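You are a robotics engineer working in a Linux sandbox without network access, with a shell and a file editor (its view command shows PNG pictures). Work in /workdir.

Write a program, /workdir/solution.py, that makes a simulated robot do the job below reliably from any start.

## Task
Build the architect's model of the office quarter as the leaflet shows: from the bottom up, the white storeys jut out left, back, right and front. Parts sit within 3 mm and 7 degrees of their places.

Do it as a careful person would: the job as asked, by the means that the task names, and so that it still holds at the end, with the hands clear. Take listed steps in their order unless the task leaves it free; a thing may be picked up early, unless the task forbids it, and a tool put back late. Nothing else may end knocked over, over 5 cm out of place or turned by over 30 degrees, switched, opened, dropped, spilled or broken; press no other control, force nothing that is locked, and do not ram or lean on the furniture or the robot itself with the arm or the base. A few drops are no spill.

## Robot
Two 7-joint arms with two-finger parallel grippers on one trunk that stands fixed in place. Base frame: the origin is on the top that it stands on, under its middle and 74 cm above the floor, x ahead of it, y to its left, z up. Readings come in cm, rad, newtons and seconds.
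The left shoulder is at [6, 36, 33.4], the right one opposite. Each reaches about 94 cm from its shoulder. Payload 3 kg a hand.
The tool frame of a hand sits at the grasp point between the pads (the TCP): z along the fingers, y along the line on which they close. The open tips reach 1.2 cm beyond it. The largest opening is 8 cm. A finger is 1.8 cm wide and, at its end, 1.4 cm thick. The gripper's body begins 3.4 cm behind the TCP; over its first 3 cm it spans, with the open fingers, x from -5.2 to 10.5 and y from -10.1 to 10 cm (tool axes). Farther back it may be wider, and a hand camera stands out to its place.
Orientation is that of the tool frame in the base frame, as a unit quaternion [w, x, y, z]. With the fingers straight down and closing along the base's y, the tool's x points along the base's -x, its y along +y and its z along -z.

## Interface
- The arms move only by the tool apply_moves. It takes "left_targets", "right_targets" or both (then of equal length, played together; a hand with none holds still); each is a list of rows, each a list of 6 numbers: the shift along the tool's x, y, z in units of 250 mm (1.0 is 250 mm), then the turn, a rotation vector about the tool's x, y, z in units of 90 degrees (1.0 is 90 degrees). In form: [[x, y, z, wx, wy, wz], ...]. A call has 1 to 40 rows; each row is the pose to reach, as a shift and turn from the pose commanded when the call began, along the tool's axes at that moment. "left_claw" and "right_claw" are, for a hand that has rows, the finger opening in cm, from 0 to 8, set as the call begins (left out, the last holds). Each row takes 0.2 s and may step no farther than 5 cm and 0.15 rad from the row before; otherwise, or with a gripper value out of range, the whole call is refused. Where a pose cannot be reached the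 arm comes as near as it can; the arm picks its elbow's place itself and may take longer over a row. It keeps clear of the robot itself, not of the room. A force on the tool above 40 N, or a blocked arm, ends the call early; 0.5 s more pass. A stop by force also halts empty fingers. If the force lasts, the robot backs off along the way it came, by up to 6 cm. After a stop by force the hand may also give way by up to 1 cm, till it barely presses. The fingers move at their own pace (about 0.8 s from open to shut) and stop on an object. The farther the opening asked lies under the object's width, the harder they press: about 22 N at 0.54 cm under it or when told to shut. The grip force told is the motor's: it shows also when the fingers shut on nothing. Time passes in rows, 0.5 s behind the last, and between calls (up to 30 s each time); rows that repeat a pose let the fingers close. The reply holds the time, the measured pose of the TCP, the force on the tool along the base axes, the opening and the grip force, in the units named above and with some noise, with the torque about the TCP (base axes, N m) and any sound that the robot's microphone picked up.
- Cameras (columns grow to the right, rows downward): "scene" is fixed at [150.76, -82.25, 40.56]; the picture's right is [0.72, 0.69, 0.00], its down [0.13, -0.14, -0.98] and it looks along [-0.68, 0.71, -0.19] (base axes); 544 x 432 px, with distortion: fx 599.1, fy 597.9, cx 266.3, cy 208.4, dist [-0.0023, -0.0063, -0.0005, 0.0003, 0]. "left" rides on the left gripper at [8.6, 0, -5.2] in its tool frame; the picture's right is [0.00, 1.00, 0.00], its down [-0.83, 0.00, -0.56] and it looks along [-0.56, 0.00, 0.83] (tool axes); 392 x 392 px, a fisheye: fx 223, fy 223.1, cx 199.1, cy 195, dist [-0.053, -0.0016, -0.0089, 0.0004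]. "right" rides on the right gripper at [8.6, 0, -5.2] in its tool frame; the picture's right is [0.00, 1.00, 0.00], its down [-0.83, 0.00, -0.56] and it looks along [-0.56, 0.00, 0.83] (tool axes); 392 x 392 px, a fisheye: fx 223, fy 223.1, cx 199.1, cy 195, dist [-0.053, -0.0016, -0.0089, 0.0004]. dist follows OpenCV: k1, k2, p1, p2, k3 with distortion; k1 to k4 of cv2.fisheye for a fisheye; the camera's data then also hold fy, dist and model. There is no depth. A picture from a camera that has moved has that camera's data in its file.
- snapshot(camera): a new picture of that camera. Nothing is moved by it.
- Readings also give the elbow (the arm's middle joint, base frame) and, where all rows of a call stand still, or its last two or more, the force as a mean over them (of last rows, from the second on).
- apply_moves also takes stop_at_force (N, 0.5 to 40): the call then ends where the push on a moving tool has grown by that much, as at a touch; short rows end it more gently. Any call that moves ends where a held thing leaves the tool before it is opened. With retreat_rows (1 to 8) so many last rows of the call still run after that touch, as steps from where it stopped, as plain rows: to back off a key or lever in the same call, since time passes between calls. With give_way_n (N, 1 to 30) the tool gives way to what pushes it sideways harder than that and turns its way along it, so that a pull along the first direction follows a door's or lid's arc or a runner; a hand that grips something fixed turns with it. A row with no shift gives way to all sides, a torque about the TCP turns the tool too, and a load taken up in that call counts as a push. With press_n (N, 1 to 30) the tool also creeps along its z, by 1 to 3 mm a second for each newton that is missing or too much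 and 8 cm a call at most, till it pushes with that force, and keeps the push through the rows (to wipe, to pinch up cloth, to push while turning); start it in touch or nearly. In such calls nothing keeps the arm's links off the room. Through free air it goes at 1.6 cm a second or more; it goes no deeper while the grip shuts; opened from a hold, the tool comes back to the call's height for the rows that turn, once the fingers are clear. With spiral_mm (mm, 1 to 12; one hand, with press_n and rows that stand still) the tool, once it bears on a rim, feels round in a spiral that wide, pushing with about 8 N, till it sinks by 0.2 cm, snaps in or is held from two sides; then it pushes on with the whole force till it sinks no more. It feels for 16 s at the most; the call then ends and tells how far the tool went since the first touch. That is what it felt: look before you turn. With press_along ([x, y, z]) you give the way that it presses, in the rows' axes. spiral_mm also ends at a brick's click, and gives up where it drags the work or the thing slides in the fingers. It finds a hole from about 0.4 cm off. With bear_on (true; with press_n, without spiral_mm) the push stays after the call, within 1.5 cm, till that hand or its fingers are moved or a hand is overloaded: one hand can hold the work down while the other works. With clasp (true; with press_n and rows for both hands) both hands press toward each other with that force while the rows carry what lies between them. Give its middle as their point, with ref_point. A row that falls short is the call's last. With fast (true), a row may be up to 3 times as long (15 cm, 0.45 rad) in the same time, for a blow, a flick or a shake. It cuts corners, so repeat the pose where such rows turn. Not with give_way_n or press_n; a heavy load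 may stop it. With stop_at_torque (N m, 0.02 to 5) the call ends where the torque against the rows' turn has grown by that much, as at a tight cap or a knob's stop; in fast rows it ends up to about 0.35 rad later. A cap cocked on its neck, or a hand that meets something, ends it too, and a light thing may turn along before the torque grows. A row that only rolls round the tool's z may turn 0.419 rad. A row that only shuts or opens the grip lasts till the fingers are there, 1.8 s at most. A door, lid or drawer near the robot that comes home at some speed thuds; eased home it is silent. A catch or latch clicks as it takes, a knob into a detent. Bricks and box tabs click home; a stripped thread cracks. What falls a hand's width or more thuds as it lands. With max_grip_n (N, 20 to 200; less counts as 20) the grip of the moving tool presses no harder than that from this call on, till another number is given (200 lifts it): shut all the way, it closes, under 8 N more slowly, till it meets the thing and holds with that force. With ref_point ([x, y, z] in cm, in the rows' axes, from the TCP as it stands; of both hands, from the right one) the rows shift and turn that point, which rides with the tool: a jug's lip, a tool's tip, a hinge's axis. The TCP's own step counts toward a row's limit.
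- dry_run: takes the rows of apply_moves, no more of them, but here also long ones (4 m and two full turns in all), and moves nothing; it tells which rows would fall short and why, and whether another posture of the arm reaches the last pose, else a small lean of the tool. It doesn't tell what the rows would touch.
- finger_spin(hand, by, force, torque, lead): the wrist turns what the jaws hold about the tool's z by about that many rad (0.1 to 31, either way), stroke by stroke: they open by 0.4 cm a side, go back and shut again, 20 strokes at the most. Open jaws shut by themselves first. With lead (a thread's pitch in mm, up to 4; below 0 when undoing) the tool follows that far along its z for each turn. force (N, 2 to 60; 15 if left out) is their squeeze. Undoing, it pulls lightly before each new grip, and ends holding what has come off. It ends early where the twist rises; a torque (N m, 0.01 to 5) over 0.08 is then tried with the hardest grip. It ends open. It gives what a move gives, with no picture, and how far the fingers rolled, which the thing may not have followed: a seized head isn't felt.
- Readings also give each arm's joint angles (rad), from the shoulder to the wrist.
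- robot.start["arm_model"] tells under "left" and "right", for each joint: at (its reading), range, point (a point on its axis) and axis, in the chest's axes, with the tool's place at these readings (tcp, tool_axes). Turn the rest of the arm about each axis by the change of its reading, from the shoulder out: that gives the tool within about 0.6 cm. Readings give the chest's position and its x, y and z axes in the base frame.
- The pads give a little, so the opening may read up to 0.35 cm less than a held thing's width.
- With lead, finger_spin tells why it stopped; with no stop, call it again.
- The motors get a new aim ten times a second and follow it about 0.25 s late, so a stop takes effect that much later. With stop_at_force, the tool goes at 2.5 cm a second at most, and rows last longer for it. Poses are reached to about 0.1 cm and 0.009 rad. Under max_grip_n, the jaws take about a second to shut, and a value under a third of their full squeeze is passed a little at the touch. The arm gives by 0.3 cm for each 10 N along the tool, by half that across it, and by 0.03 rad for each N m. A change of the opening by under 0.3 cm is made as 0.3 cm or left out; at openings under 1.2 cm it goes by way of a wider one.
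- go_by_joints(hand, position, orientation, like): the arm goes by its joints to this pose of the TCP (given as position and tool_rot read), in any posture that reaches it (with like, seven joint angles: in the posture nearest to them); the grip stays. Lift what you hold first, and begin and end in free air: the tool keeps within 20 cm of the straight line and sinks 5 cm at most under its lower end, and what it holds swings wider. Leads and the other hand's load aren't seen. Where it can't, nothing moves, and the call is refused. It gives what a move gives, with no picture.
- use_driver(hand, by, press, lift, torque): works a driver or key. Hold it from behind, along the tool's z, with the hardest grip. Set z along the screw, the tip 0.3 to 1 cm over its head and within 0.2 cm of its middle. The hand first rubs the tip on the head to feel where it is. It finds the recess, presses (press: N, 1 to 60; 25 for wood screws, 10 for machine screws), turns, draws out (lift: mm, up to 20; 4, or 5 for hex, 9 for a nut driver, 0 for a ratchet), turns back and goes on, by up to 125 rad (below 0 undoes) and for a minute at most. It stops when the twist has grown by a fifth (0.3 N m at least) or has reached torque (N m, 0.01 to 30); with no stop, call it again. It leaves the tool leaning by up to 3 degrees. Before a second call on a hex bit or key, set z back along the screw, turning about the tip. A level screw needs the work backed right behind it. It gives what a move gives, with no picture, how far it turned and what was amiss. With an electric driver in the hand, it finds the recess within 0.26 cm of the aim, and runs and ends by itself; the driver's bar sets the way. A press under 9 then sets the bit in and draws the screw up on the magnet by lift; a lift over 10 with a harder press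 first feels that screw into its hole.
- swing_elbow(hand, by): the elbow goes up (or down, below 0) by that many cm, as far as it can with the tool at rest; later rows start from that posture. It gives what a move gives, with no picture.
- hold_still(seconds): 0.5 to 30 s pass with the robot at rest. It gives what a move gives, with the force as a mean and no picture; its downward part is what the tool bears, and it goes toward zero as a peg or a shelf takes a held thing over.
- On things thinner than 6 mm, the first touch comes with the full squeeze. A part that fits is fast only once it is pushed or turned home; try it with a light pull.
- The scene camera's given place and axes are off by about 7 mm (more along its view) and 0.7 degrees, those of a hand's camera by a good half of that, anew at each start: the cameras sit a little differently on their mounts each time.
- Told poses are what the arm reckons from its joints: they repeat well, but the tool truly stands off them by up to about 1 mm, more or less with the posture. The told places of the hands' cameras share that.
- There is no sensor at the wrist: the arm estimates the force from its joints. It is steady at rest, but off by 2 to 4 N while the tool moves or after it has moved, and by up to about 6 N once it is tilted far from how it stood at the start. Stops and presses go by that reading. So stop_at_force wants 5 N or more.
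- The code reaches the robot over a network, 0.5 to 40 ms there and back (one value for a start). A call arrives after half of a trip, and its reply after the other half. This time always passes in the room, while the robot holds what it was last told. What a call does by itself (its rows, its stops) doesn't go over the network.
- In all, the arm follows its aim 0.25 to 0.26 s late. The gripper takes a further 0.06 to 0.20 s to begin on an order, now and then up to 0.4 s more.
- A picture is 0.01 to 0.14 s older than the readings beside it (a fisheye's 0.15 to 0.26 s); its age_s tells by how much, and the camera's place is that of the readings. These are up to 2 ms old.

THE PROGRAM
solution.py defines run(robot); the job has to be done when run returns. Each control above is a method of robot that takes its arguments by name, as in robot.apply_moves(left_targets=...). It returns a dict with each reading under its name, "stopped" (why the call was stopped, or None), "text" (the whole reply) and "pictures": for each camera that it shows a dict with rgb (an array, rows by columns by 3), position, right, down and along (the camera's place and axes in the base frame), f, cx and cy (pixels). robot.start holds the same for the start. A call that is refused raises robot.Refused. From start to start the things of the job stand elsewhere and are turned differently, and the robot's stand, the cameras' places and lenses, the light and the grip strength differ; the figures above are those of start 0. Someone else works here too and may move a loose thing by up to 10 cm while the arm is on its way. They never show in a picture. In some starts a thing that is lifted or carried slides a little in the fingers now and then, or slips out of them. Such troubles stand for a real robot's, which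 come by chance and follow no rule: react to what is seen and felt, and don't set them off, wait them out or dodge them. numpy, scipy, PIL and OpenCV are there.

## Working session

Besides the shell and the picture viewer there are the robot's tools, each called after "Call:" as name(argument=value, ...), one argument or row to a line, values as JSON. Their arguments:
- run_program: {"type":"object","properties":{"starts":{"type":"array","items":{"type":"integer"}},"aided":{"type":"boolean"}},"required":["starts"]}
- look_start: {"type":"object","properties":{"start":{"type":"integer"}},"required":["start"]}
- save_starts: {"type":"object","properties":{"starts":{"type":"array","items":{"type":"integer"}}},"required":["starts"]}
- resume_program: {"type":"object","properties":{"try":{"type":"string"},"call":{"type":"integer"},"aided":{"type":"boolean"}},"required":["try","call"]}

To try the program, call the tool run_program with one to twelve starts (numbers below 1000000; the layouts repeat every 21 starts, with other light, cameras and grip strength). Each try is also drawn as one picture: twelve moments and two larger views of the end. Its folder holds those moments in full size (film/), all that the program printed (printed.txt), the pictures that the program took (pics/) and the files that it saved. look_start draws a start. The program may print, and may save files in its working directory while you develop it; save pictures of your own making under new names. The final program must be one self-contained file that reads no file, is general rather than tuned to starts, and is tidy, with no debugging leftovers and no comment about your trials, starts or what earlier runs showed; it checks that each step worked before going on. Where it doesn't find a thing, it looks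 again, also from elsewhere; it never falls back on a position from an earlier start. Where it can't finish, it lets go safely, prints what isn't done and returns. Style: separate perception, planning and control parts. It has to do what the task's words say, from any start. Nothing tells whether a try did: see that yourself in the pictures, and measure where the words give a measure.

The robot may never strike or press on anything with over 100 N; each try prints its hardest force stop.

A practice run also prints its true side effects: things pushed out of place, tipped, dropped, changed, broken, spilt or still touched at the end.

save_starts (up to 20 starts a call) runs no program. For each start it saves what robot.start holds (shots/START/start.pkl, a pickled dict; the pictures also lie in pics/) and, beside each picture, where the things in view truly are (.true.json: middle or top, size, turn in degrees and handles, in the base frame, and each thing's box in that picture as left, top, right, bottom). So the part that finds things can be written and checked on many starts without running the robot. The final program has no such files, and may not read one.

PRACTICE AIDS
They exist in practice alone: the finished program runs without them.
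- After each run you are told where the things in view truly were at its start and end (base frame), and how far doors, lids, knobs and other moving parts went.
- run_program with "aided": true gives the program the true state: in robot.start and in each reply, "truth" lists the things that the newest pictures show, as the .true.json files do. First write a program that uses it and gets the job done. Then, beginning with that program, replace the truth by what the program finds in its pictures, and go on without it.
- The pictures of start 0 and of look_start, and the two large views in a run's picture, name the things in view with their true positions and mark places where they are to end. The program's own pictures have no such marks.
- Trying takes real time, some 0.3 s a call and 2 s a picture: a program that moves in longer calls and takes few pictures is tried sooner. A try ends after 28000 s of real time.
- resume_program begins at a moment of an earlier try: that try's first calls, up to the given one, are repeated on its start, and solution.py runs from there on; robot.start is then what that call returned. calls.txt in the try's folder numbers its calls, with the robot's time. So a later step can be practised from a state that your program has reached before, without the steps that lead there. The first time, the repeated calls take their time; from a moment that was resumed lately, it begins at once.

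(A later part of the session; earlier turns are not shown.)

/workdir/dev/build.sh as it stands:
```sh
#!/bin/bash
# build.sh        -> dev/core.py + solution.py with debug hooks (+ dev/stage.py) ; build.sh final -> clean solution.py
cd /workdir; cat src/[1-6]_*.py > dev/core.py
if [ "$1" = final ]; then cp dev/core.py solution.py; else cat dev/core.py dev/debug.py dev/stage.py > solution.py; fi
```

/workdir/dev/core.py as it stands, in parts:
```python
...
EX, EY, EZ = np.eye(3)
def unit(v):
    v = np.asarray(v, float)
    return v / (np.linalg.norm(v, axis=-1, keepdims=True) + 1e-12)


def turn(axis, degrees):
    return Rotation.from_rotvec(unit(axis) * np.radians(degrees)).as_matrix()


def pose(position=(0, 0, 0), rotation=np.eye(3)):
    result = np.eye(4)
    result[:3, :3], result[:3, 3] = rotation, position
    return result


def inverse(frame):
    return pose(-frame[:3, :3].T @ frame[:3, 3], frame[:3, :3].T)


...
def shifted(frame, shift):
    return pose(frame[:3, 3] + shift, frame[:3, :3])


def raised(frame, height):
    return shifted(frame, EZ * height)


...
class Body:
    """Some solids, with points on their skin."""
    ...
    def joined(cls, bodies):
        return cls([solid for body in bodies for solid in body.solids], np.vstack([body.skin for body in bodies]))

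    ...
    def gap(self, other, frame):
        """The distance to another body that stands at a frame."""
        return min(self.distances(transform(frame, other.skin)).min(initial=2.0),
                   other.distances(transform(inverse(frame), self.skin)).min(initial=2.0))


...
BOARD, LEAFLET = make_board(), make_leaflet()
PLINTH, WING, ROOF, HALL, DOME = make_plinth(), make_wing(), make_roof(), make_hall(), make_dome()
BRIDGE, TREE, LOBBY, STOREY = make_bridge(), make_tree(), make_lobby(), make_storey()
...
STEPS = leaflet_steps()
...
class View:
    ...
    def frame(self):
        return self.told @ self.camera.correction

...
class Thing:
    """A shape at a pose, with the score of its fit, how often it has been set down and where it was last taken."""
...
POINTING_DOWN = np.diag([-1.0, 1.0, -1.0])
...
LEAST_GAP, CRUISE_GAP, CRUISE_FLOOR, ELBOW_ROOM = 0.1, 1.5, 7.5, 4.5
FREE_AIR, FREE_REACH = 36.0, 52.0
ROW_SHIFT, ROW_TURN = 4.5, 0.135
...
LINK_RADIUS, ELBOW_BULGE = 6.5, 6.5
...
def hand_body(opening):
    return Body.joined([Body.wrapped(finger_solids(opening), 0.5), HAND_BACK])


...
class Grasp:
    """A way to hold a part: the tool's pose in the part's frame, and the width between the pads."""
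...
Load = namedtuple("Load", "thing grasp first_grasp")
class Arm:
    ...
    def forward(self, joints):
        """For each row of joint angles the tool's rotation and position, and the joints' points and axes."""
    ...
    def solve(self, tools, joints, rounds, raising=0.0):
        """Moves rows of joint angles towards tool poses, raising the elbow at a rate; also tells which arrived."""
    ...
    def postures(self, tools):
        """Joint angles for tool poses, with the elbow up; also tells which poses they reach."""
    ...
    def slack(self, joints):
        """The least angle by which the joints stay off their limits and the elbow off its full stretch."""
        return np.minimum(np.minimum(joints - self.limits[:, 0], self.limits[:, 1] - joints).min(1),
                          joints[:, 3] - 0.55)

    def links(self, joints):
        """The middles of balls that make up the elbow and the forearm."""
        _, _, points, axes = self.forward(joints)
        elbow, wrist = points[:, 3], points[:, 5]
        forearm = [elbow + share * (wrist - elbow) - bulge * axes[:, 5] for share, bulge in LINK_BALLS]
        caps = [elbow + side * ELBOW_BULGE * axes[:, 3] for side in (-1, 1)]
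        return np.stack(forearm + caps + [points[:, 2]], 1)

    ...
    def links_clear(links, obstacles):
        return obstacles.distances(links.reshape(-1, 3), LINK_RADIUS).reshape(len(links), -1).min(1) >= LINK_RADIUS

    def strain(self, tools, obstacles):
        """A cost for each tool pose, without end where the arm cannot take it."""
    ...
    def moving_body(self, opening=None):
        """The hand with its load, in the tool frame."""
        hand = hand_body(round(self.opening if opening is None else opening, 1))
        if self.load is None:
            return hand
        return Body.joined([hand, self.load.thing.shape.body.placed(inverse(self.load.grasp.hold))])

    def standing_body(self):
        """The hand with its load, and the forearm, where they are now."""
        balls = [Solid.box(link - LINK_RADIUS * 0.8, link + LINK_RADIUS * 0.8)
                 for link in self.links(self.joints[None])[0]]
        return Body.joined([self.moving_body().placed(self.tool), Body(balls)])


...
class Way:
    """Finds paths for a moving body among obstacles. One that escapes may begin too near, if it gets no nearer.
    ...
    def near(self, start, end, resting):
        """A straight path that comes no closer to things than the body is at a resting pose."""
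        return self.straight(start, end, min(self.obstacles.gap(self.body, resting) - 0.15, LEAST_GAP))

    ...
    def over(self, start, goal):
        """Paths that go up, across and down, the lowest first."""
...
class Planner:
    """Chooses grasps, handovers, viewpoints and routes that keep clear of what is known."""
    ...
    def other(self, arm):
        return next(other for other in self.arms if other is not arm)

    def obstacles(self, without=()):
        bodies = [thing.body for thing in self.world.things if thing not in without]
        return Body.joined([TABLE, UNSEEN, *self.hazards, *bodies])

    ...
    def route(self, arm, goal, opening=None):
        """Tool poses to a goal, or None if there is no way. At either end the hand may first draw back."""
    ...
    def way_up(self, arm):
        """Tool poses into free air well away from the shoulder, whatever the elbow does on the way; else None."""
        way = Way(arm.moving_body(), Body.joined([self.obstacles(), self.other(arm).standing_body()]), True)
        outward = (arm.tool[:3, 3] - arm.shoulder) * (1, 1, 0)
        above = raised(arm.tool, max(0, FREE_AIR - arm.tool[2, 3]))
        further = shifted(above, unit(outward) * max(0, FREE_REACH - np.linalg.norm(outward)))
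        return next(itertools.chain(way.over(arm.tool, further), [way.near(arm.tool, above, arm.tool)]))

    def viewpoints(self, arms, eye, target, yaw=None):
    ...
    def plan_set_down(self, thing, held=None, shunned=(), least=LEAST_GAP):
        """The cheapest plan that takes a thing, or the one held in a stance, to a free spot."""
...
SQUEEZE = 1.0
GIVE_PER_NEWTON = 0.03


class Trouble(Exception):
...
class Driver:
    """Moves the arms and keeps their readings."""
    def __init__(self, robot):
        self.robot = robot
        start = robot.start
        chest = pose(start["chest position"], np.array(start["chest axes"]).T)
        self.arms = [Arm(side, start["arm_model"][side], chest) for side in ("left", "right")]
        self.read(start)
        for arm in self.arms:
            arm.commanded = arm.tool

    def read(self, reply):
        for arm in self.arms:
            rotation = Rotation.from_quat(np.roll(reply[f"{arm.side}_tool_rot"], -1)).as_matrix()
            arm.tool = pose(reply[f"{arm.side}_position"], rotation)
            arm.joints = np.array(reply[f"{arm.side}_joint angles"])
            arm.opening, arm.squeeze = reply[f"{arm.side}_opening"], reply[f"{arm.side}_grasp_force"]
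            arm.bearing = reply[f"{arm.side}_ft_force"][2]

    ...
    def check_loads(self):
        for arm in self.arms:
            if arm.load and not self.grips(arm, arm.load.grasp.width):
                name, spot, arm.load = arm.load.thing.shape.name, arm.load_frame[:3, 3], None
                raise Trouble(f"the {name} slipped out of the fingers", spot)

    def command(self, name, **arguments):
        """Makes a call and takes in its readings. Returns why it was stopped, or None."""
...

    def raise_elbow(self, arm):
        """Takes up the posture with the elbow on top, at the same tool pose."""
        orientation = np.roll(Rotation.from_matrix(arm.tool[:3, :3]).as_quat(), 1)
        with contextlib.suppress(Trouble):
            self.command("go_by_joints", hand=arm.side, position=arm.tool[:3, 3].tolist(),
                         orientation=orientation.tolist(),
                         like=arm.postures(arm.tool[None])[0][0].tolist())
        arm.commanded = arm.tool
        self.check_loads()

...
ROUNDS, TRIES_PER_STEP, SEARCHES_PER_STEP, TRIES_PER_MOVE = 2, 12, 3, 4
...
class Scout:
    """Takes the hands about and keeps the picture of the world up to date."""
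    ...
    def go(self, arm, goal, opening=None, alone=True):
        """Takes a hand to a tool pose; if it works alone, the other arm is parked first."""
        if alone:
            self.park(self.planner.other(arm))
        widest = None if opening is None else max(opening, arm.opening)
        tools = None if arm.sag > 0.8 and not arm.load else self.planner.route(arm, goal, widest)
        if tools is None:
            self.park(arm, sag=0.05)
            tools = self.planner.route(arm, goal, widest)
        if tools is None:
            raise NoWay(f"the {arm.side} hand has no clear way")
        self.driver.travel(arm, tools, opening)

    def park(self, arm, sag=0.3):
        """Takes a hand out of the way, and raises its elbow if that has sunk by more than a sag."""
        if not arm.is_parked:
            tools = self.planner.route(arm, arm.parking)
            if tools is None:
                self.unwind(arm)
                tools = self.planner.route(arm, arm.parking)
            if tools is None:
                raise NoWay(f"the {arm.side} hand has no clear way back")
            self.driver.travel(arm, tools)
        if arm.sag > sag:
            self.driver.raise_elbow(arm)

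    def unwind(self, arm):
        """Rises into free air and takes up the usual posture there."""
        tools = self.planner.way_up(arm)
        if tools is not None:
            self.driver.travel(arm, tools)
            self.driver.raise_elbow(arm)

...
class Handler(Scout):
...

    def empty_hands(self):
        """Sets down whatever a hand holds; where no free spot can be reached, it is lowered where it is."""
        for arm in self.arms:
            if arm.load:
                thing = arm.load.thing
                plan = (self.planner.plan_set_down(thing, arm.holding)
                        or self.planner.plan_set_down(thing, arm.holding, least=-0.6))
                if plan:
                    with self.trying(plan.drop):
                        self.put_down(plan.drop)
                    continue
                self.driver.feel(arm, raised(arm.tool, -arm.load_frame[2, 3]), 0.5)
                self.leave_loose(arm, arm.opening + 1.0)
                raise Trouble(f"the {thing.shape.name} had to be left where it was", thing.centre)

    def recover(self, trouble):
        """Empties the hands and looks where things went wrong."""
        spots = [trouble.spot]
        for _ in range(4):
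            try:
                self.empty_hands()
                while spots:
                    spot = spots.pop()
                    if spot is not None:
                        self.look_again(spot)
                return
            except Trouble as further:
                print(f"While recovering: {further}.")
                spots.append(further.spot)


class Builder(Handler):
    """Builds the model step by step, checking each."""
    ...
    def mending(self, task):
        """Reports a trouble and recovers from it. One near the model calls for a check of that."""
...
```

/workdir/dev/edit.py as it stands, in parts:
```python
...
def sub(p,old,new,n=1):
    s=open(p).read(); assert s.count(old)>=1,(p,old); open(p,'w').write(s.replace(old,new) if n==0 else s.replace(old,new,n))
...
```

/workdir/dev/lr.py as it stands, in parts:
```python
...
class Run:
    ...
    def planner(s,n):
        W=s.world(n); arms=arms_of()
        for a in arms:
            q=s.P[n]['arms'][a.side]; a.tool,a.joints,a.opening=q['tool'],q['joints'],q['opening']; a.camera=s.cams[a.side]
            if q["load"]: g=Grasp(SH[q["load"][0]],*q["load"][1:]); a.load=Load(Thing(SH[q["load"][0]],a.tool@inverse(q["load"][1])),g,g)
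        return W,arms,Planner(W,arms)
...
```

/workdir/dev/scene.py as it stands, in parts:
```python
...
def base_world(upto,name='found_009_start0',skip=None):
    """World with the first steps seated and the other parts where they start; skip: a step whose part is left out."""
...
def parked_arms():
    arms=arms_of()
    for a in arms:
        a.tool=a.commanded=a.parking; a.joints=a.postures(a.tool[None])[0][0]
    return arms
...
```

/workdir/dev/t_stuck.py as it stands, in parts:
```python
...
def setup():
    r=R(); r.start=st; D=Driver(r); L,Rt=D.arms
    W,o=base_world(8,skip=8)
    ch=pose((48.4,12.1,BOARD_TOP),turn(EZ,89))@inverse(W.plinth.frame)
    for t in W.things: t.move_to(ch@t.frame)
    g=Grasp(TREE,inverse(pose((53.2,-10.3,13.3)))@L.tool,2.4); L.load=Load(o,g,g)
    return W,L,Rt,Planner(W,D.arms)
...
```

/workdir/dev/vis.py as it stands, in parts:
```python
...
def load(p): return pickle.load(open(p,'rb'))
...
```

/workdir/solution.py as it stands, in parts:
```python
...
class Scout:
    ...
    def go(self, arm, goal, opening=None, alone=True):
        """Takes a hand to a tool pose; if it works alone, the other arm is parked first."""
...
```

```bash
cd /workdir/dev; cat edit.py; cp core.py core_v24.py; cat > e2.py <<'E'
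from edit import *
sub(P,'''FREE_AIR, FREE_REACH = 36.0, 52.0''','''FREE_AIR, FREE_REACHES, FREE_TILT = 36.0, np.arange(52.0, 80.0, 4.0), 0.3''')
sub(P,'''        """Tool poses into free air well away from the shoulder, whatever the elbow does on the way; else None."""
''','''        """Tool poses into free air, whatever the elbow does on the way; else None.

        They end so far out that the upper arm tilts forward, for the joints of an upright one cannot be unwound.
        """
''')
sub(P,'''        further = shifted(above, unit(outward) * max(0, FREE_REACH - np.linalg.norm(outward)))
        return next(itertools.chain(way.over(arm.tool, further), [way.near(arm.tool, above, arm.tool)]))
''','''        goals = np.array([shifted(above, unit(outward) * reach - outward) for reach in FREE_REACHES])
        joints, reached = arm.postures(goals)
        paths = [way.over(arm.tool, goal) for goal in goals[reached & (joints[:, 1] > FREE_TILT)][:2]]
        return next(itertools.chain(*paths, [way.near(arm.tool, above, arm.tool)]))
''')
sub(C,'''    def raise_elbow(self, arm):
        """Takes up the posture with the elbow on top, at the same tool pose."""
''','''    def swing_elbow(self, arm):
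        """Swings the elbow up as far as it goes with the tool at rest."""
        with contextlib.suppress(Trouble):
            self.command("swing_elbow", hand=arm.side, by=ELBOW_SWING)
        arm.commanded = arm.tool
        self.check_loads()

    def raise_elbow(self, arm):
        """Takes up the posture with the elbow on top, at the same tool pose. The hand needs free air for that."""
''')
sub(C,'''GIVE_PER_NEWTON = 0.03
''','''GIVE_PER_NEWTON = 0.03
ELBOW_SWING = 15.0
''')
sub(J,'''        """Takes a hand to a tool pose; if it works alone, the other arm is parked first."""
        if alone:
            self.park(self.planner.other(arm))
''','''        """Takes a hand to a tool pose. If it works alone, the other arm is parked first, or else gone round."""
        if alone:
            with contextlib.suppress(NoWay):
                self.park(self.planner.other(arm))
''')
sub(J,'''            tools = self.planner.route(arm, arm.parking)
            if tools is None:
                self.unwind(arm)
                tools = self.planner.route(arm, arm.parking)
            if tools is None:
''','''            tools = self.planner.route(arm, arm.parking)
            for remedy in (self.driver.swing_elbow, self.unwind):
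                if tools is None:
                    remedy(arm)
                    tools = self.planner.route(arm, arm.parking)
            if tools is None:
''')
sub(J,'''    def empty_hands(self):
        """Sets down whatever a hand holds; where no free spot can be reached, it is lowered where it is."""
        for arm in self.arms:
            if arm.load:
                thing = arm.load.thing
                plan = (self.planner.plan_set_down(thing, arm.holding)
                        or self.planner.plan_set_down(thing, arm.holding, least=-0.6))
''','''    def empty_hands(self, carry):
        """Sets down whatever a hand holds. If it is not to be carried, or no free spot is in reach, it is lowered."""
        for arm in self.arms:
            if arm.load:
                thing = arm.load.thing
                plan = carry and (self.planner.plan_set_down(thing, arm.holding)
                                  or self.planner.plan_set_down(thing, arm.holding, least=-0.6))
''')
sub(J,'''        for _ in range(4):
            try:
                self.empty_hands()
''','''        for attempt in range(TRIES_PER_MOVE + 2):
            try:
                self.empty_hands(carry=attempt < TRIES_PER_MOVE)
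''')
sub(J,'''        for arm in self.arms:
            self.park(arm)


def run''','''        for arm in self.arms:
            with self.mending(f"Parking the {arm.side} hand"):
                self.park(arm)


def run''')
E
python e2.py; cd ..; bash dev/build.sh final; cat dev/data.py | head -20
cat > dev/t_unwind.py <<'E'
"""Random sunk postures: does park() get the arm home? usage: t_unwind.py old|new SEED COUNT"""
from scene import *
import core as K_
old=sys.argv[1]=='old'; rng=np.random.default_rng(int(sys.argv[2]))
class Sim:
    def __init__(s): s.did=[]; s.low=9
    def travel(s,arm,tools,opening=None):
        for t in tools:
            j,ok=arm.solve(t[None],arm.joints[None],8); arm.joints=j[0].clip(*arm.limits.T); arm.tool=t
            s.low=min(s.low,65.3-np.abs(arm.links(arm.joints[None])[0][:,1]).max()-LINK_RADIUS)
    def raise_elbow(s,arm):
        j,ok=arm.postures(arm.tool[None])
        if ok[0] and abs(j[0,1])>0.12: arm.joints=j[0]
        s.did.append('J')
    def swing_elbow(s,arm):
        s.did.append('S'); j=arm.joints[None]
        def up(j): return arm.forward(j)[2][0,3,2]
        top=up(arm.postures(arm.tool[None])[0])
        for _ in range(60):
            if up(j)>top-0.6: break
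            c=[arm.solve(arm.tool[None],j+d*np.array([-1,0,1,0,0,0,0.]),10)[0] for d in (-.06,.06)]
            c=[x for x in c if arm.slack(x)[0]>0.02 and up(x)>up(j)+1e-3]
            if not c: break
            j=max(c,key=up)
        arm.joints=j[0]
def old_way_up(self,arm):
    way=Way(arm.moving_body(),Body.joined([self.obstacles(),self.other(arm).standing_body()]),True)
    outward=(arm.tool[:3,3]-arm.shoulder)*(1,1,0); above=raised(arm.tool,max(0,FREE_AIR-arm.tool[2,3]))
    further=shifted(above,unit(outward)*max(0,52-np.linalg.norm(outward)))
    return next(itertools.chain(way.over(arm.tool,further),[way.near(arm.tool,above,arm.tool)]))
if old: Planner.way_up=old_way_up; Sim.swing_elbow=lambda s,a: None
res=Counter(); n=0; lows=[]
while n<int(sys.argv[3]):
    W,_=base_world(int(rng.choice([3,8,14,17]))); arms=parked_arms(); P=Planner(W,arms); arm=arms[rng.integers(2)]
    lean=rng.uniform(0,62); ax=turn(EZ,rng.uniform(0,360))@EX
    tool=pose((rng.uniform(35,72),rng.uniform(-25,52),rng.uniform(8,34)),turn(ax,lean)@turn(EZ,rng.uniform(0,360))@POINTING_DOWN)
    ob=Body.joined([P.obstacles(),P.other(arm).standing_body()])
    if not arm.strain(tool[None],ob)[0]<3 or ob.gap(hand_body(8.0),tool)<1.0: continue
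    j=arm.postures(tool[None])[0]; want=rng.uniform(0.4,1.5); d=rng.choice([-1,1]); j0=j.copy()
    for _ in range(80):
        j,ok=arm.solve(tool[None],j+d*.05*np.array([-1,0,1,0,0,0,0.]),10)
        if abs(j[0,2]-j0[0,2])>want: break
    if not ok[0] or arm.slack(j)[0]<0.05 or not arm.links_clear(arm.links(j),ob)[0]: continue
    arm.tool=arm.commanded=tool; arm.joints=j[0]; n+=1
    S=Scout.__new__(Scout); S.driver,S.world,S.arms,S.planner=Sim(),W,arms,P
    try: S.park(arm,sag=9); res['ok '+''.join(S.driver.did)]+=1
    except NoWay:
        res['FAIL']+=1; print('fail',n,arm.side,tool[:3,3].round(0),'lean %.0f'%lean,j[0].round(2),'->',arm.tool[:3,3].round(0),arm.joints.round(2),S.driver.did,flush=True)
    lows.append(S.driver.low)
print(sys.argv[1],dict(res),'side gaps',np.sort(lows)[:6].round(1))
E
nproc; cd dev; (timeout 500 python t_unwind.py old 1 250 > /tmp/o1.txt 2>&1 &) ; timeout 500 python t_unwind.py new 1 250; sleep 5; cat /tmp/o1.txt | tail -20
```

```text
K='/workdir/src/2_kit.py'; P='/workdir/src/4_planning.py'; J='/workdir/src/6_job.py'; V='/workdir/src/3_perception.py'; C='/workdir/src/5_control.py'; G='/workdir/src/1_geometry.py'; D='/workdir/dev/debug.py'
def sub(p,old,new,n=1):
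    s=open(p).read(); assert s.count(old)>=1,(p,old); open(p,'w').write(s.replace(old,new) if n==0 else s.replace(old,new,n))
def between(p,a,b,new):
    s=open(p).read(); i=s.index(a); j=s.index(b,i) if b else len(s); open(p,'w').write(s[:i]+new+s[j:])
import sys,glob,os,time,pickle,numpy as np
sys.path.insert(0,'/workdir/dev')
from core import *
import vis
from base import qR
np.set_printoptions(precision=3,suppress=True,linewidth=170)
def mkview(f,cams,mode='tool'):
    d=vis.load(f); st=d['state']; p=d['pic']
    h=min(('left','right'),key=lambda h:abs(np.linalg.norm(p['position']-st[h+'_position'])-10.05))
    tool=pose(st[h+'_position'],qR(st[h+'_tool_rot']))
    v=View(p,cams[h],tool,st[h+'_opening']); v.name=os.path.basename(f)[:-4]; v.hand=h; v.truth=d.get('truth'); v.pic=p
    return v
def overlay(view,items,k=3,box=None,gain=1.2,solids=()):
    im=np.clip(vis.up(view.pic['rgb'],k)*gain,0,255).astype(np.uint8)
    for shape,frame in items:
        m=match_edges(shape,frame,view,solids,2)
        if m is None: continue
        for p,c,o,w in zip(view.project(m.points),m.clarity,m.offsets,m.weights):
            col=(0,255,0) if c>.3 and abs(o)<.7 else (255,255,0) if c>.3 else (255,0,0)
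            cv2.circle(im,tuple(np.round(((p+.5)*k-.5)*4).astype(int)),5 if w>.4 else 2,col,-1,cv2.LINE_AA,2)
2
new {'ok S': 68, 'ok ': 163, 'ok SJ': 19} side gaps [-0.5 -0.2 -0.   0.3  0.4  0.4]
fail 8 left [45. 34. 26.] lean 16 [ 1.05 -0.46 -0.86  2.54 -0.6   1.19  1.39] -> [58. 33. 36.] [ 1.2  -0.03 -1.05  1.99 -0.26  1.33  1.04] ['J']
fail 13 right [ 56. -13.  33.] lean 12 [ 1.52 -0.07 -1.03  2.16 -0.29  0.92 -0.32] -> [ 56. -13.  36.] [ 1.52 -0.13 -1.01  2.1  -0.33  1.02 -0.3 ] ['J']
fail 23 right [ 36. -18.  13.] lean 11 [ 1.72 -0.39 -1.28  2.81 -1.01  0.67  1.39] -> [51. -9. 36.] [ 1.95 -0.4  -1.22  2.11 -0.59  1.24  1.02] ['J']
fail 24 right [61. 18. 19.] lean 36 [ 0.11  1.52  1.54  0.87 -0.9   1.49  1.47] -> [61. 18. 36.] [ 0.27  1.21  1.31  0.57 -0.53  1.7   1.44] ['J']
fail 28 left [40.  8. 22.] lean 29 [ 2.05 -0.25 -1.18  2.5  -0.92  1.02 -2.05] -> [46.  3. 36.] [ 2.1  -0.24 -1.16  2.12 -0.76  1.3  -2.31] ['J']
fail 38 left [66. 30. 13.] lean 50 [-0.33  1.48  1.32  0.72 -1.04  2.31 -1.84] -> [66. 30. 36.] [-0.13  1.01  0.74  0.58 -0.41  2.53 -1.95] ['J']
fail 44 left [70. 27. 10.] lean 48 [-0.2   1.52  1.36  0.87 -1.62  2.25 -0.44] -> [70. 27. 36.] [ 0.08  1.24  1.45  0.41 -1.87  2.55 -0.87] ['J']
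fail 49 left [52. 28. 17.] lean 20 [-0.99  0.6   1.29  2.21 -0.76  1.26  0.32] -> [57. 27. 36.] [-1.04  0.47  1.49  1.82 -0.56  1.66  0.13] ['J']
fail 51 left [42. -1. 34.] lean 14 [-0.57 -0.12  1.39  2.07 -0.1   1.23 -2.16] -> [43. -1. 36.] [-0.56 -0.14  1.37  2.01 -0.08  1.29 -2.18] ['J']
fail 52 left [37. -8. 29.] lean 20 [ 0.14 -0.06  0.89  2.26 -0.39  0.85 -1.13] -> [37. -8. 36.] [ 0.16 -0.17  0.85  2.17 -0.24  0.98 -1.27] ['J']
fail 72 right [52.  1. 33.] lean 4 [-0.38  0.29  1.17  1.9  -0.37  1.17  0.27] -> [52.  1. 36.] [-0.4   0.26  1.2   1.85 -0.34  1.22  0.24] ['J']
fail 78 right [ 64. -16.  23.] lean 56 [-1.    0.82  1.41  2.3   0.95 -0.04  1.54] -> [ 64. -16.  36.] [-1.33  0.4   1.71  2.27  0.96  0.29  1.85] ['J']
fail 84 left [ 52. -21.  13.] lean 19 [ 0.5   1.3   0.94  0.73 -0.73  1.66  1.49] -> [ 52. -21.  36.] [ 0.69  0.93  0.47  0.62 -0.22  1.94  1.4 ] ['J']
fail 96 left [47. 18. 33.] lean 16 [ 1.47 -0.46 -0.87  2.36 -0.65  1.25 -1.14] -> [54. 15. 36.] [ 1.6  -0.19 -1.05  2.1  -0.47  1.22 -1.32] ['J']
fail 107 left [53. -0. 10.] lean 18 [-0.56  1.17  1.28  2.13 -1.7   0.99  1.91] -> [53. -0. 36.] [-0.73  0.98  1.79  2.03 -1.22  1.3   1.67] ['J']
fail 111 right [ 42. -17.  11.] lean 7 [-0.91  0.39  1.31  2.6  -0.69  0.68  0.23] -> [ 52. -12.  36.] [-1.1   0.36  1.74  2.   -0.37  1.34  0.02] ['J']
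fail 130 left [40.  1. 28.] lean 6 [ 1.25 -0.11 -0.47  2.32  0.06  0.95  1.83] -> [42. -1. 36.] [ 1.25 -0.1  -0.46  2.09  0.06  1.17  1.84] ['J']
fail 142 left [47. -7. 33.] lean 20 [ 1.7   0.03 -0.93  2.15  0.35  0.71  1.38] -> [47. -7. 36.] [ 1.71 -0.03 -0.93  2.11  0.26  0.78  1.45] ['J']
fail 151 left [65. 28.  8.] lean 12 [-0.78  0.8   0.93  2.05 -1.22  0.73  1.51] -> [65. 28. 36.] [-1.23  0.47  1.55  1.95 -0.68  1.11  1.14] ['J']
fail 153 left [69. 49. 28.] lean 38 [-1.39  0.47  1.15  2.22 -0.45  0.16  0.3 ] -> [69. 49. 36.] [-1.65  0.43  1.47  2.16 -0.36  0.34  0.26] ['J']
```

```bash
cd /workdir; tail -1 /tmp/o1.txt; cd dev; cat > mk_probe.py <<'E'
from t_stuck import *
W,L,Rt,P=setup()
data=dict(board=W.board.frame.tolist(),leaflet=W.leaflet.frame.tolist(),plinth=W.plinth.frame.tolist(),seated={i:t.frame.tolist() for i,t in W.seated.items()},hold=L.load.grasp.hold.tolist())
open('/workdir/solution.py','w').write(open('core.py').read()+'''
def run(robot):
    np.set_printoptions(precision=2, suppress=True, linewidth=200)
    d=%r
    B=Builder(robot); W=B.world; L,R=B.arms
    W.board,W.leaflet,W.plinth=(Thing(s,np.array(d[k])) for s,k in ((BOARD,'board'),(LEAFLET,'leaflet'),(PLINTH,'plinth')))
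    W.seated={i:Thing(STEPS[i].shape,np.array(f)) for i,f in d['seated'].items()}
    g=Grasp(TREE,np.array(d['hold']),2.4); L.load=Load(Thing(TREE,L.tool@inverse(g.hold)),g,g)
    old=Driver.command
    def command(s,name,**k):
        r=old(s,name,**k); print(name,r,R.tool[:3,3],R.joints,'elbow',R.links(R.joints[None])[0][0]); return r
    Driver.command=command
    print(R.tool[:3,3],R.joints)
    B.park(R); print('parked',R.is_parked)
'''%data)
E
python mk_probe.py
```

```text
fail 191 right [46. -8. 22.] lean 16 [ 1.57  0.18 -1.03  2.22  0.34  1.1  -0.2 ] -> [49. -6. 36.] [ 1.59  0.08 -1.07  1.91  0.22  1.44 -0.07] ['J']
```

Call:
resume_program(
  try="031_start1076",
  call=335,
)

```text
start 1076: the program ran to its end; ended at 732 s after 3 calls; force stops 0; side effects: model tree0 is still touched; picture: runs/035_start1076/film.png
truly, at the start (base frame, cm): site plinth middle [48.4, 12.1, 2.2], turned 89.0 degrees; lobby block middle [69.8, 4.7, 2.1], turned 94.0 degrees; jutting storey middle [64.9, -17.0, 2.5], turned -81.0 degrees; jutting storey middle [56.3, -19.1, 2.5], turned 118.0 degrees; jutting storey middle [56.2, -7.9, 2.5], turned 89.0 degrees; jutting storey middle [48.3, -19.1, 2.5], turned 92.0 degrees; roof garden middle [47.9, -7.9, 2.1], turned 81.0 degrees; tower top middle [41.0, -20.0, 2.1], turned -90.0 degrees; spire middle [69.6, 22.1, 2.8], turned -43.0 degrees; wing floor middle [65.2, 42.4, 2.3], turned 92.0 degrees; wing floor middle [57.5, 50.1, 2.1], turned 78.0 degrees; solar roof middle [48.7, 42.6, 1.7], turned 94.0 degrees; round hall middle [67.2, 28.2, 2.4], turned -103.0 degrees; dome middle [50.3, 33.7, 2.4], turned 9.0 degrees; footbridge middle [40.3, 35.0, 2.6], turned 50.0 degrees; model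 tree middle [67.4, -1.9, 2.0], turned 102.0 degrees
truly, at the end (base frame, cm): site plinth middle [48.4, 12.1, 2.2], turned 89.0 degrees; lobby block middle [69.8, 4.7, 2.1], turned 94.0 degrees; jutting storey middle [64.9, -17.0, 2.5], turned -81.0 degrees; jutting storey middle [56.3, -19.1, 2.5], turned 118.0 degrees; jutting storey middle [56.2, -7.9, 2.5], turned 89.0 degrees; jutting storey middle [48.3, -19.1, 2.5], turned 92.0 degrees; roof garden middle [47.9, -7.9, 2.1], turned 81.0 degrees; tower top middle [41.0, -20.0, 2.1], turned -90.0 degrees; spire middle [69.6, 22.1, 2.8], turned -43.0 degrees; wing floor middle [42.5, 19.0, 4.1], turned 89.0 degrees; wing floor middle [42.4, 19.0, 6.1], turned -90.0 degrees; solar roof middle [42.4, 19.0, 7.5], turned -90.0 degrees; round hall middle [54.0, 19.8, 4.2], turned -45.0 degrees; dome middle [54.0, 19.8, 6.4], turned 0.0 degrees; footbridge middle [53.4, 12.1, 3.3], turned -91.0 degrees; model tree middle [53.2, -10.3, 15.5], turned -1.0 degrees
[ 54.56 -16.98  19.61] [-0.89  0.48  1.08  2.24  0.54  0.9  -1.64]
swing_elbow None [ 54.55 -16.94  19.62] [-0.66  0.35  0.83  2.22  0.71  0.98 -1.75] elbow [ 22.45 -41.02  61.16]
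apply_moves None [ 49.97 -44.    30.39] [-0.87 -0.34  0.67  2.44  0.25  0.99 -1.95] elbow [  7.   -29.23  65.33]
go_by_joints None [ 49.98 -43.97  30.44] [-0.16 -0.27 -0.02  2.44 -0.01  0.96 -1.74] elbow [  5.48 -36.04  66.05]
parked True
```

Call:
resume_program(
  try="031_start1076",
  call=337,
)

```text
start 1076: the program ran to its end; ended at 743 s after 4 calls; force stops 0; side effects: model tree0 is still touched; picture: runs/036_start1076/film.png
truly, at the start (base frame, cm): site plinth middle [48.4, 12.1, 2.2], turned 89.0 degrees; lobby block middle [69.8, 4.7, 2.1], turned 94.0 degrees; jutting storey middle [64.9, -17.0, 2.5], turned -81.0 degrees; jutting storey middle [56.3, -19.1, 2.5], turned 118.0 degrees; jutting storey middle [56.2, -7.9, 2.5], turned 89.0 degrees; jutting storey middle [48.3, -19.1, 2.5], turned 92.0 degrees; roof garden middle [47.9, -7.9, 2.1], turned 81.0 degrees; tower top middle [41.0, -20.0, 2.1], turned -90.0 degrees; spire middle [69.6, 22.1, 2.8], turned -43.0 degrees; wing floor middle [65.2, 42.4, 2.3], turned 92.0 degrees; wing floor middle [57.5, 50.1, 2.1], turned 78.0 degrees; solar roof middle [48.7, 42.6, 1.7], turned 94.0 degrees; round hall middle [67.2, 28.2, 2.4], turned -103.0 degrees; dome middle [50.3, 33.7, 2.4], turned 9.0 degrees; footbridge middle [40.3, 35.0, 2.6], turned 50.0 degrees; model tree middle [67.4, -1.9, 2.0], turned 102.0 degrees
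truly, at the end (base frame, cm): site plinth middle [48.4, 12.1, 2.2], turned 89.0 degrees; lobby block middle [69.8, 4.7, 2.1], turned 94.0 degrees; jutting storey middle [64.9, -17.0, 2.5], turned -81.0 degrees; jutting storey middle [56.3, -19.1, 2.5], turned 118.0 degrees; jutting storey middle [56.2, -7.9, 2.5], turned 89.0 degrees; jutting storey middle [48.3, -19.1, 2.5], turned 92.0 degrees; roof garden middle [47.9, -7.9, 2.1], turned 81.0 degrees; tower top middle [41.0, -20.0, 2.1], turned -90.0 degrees; spire middle [69.6, 22.1, 2.8], turned -43.0 degrees; wing floor middle [42.5, 19.0, 4.1], turned 89.0 degrees; wing floor middle [42.4, 19.0, 6.1], turned -90.0 degrees; solar roof middle [42.4, 19.0, 7.5], turned -90.0 degrees; round hall middle [54.0, 19.8, 4.2], turned -45.0 degrees; dome middle [54.0, 19.8, 6.4], turned 0.0 degrees; footbridge middle [53.4, 12.1, 3.3], turned -91.0 degrees; model tree middle [53.2, -10.3, 15.5], turned -1.0 degrees
[ 54.56 -16.96  35.99] [-1.25  0.01  1.36  2.09  0.83  1.38 -1.62]
swing_elbow None [ 54.56 -16.96  35.99] [-1.25  0.01  1.36  2.09  0.83  1.38 -1.62] elbow [ 14.3  -35.38  64.98]
apply_moves None [ 65.6  -12.69  35.93] [-0.7   0.58  1.07  1.68  0.37  1.22 -1.26] elbow [ 26.34 -43.78  57.74]
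go_by_joints None [ 65.64 -12.69  35.94] [ 0.01  0.35  0.16  1.64  0.79  1.4  -1.5 ] elbow [ 24.51 -34.45  60.27]
apply_moves None [ 49.83 -43.88  30.47] [-0.16 -0.27 -0.02  2.44 -0.01  0.97 -1.74] elbow [  5.38 -36.02  66.05]
parked True
```

```bash
cd /workdir; bash dev/build.sh final; cp solution.py dev/solution_v25.py; awk 'length>120' solution.py | wc -l; diff dev/solution_v24.py solution.py | grep -c '^[<>]'; python -c "import solution" && echo ok; rm -rf __pycache__
```

```text
0
50
ok
```

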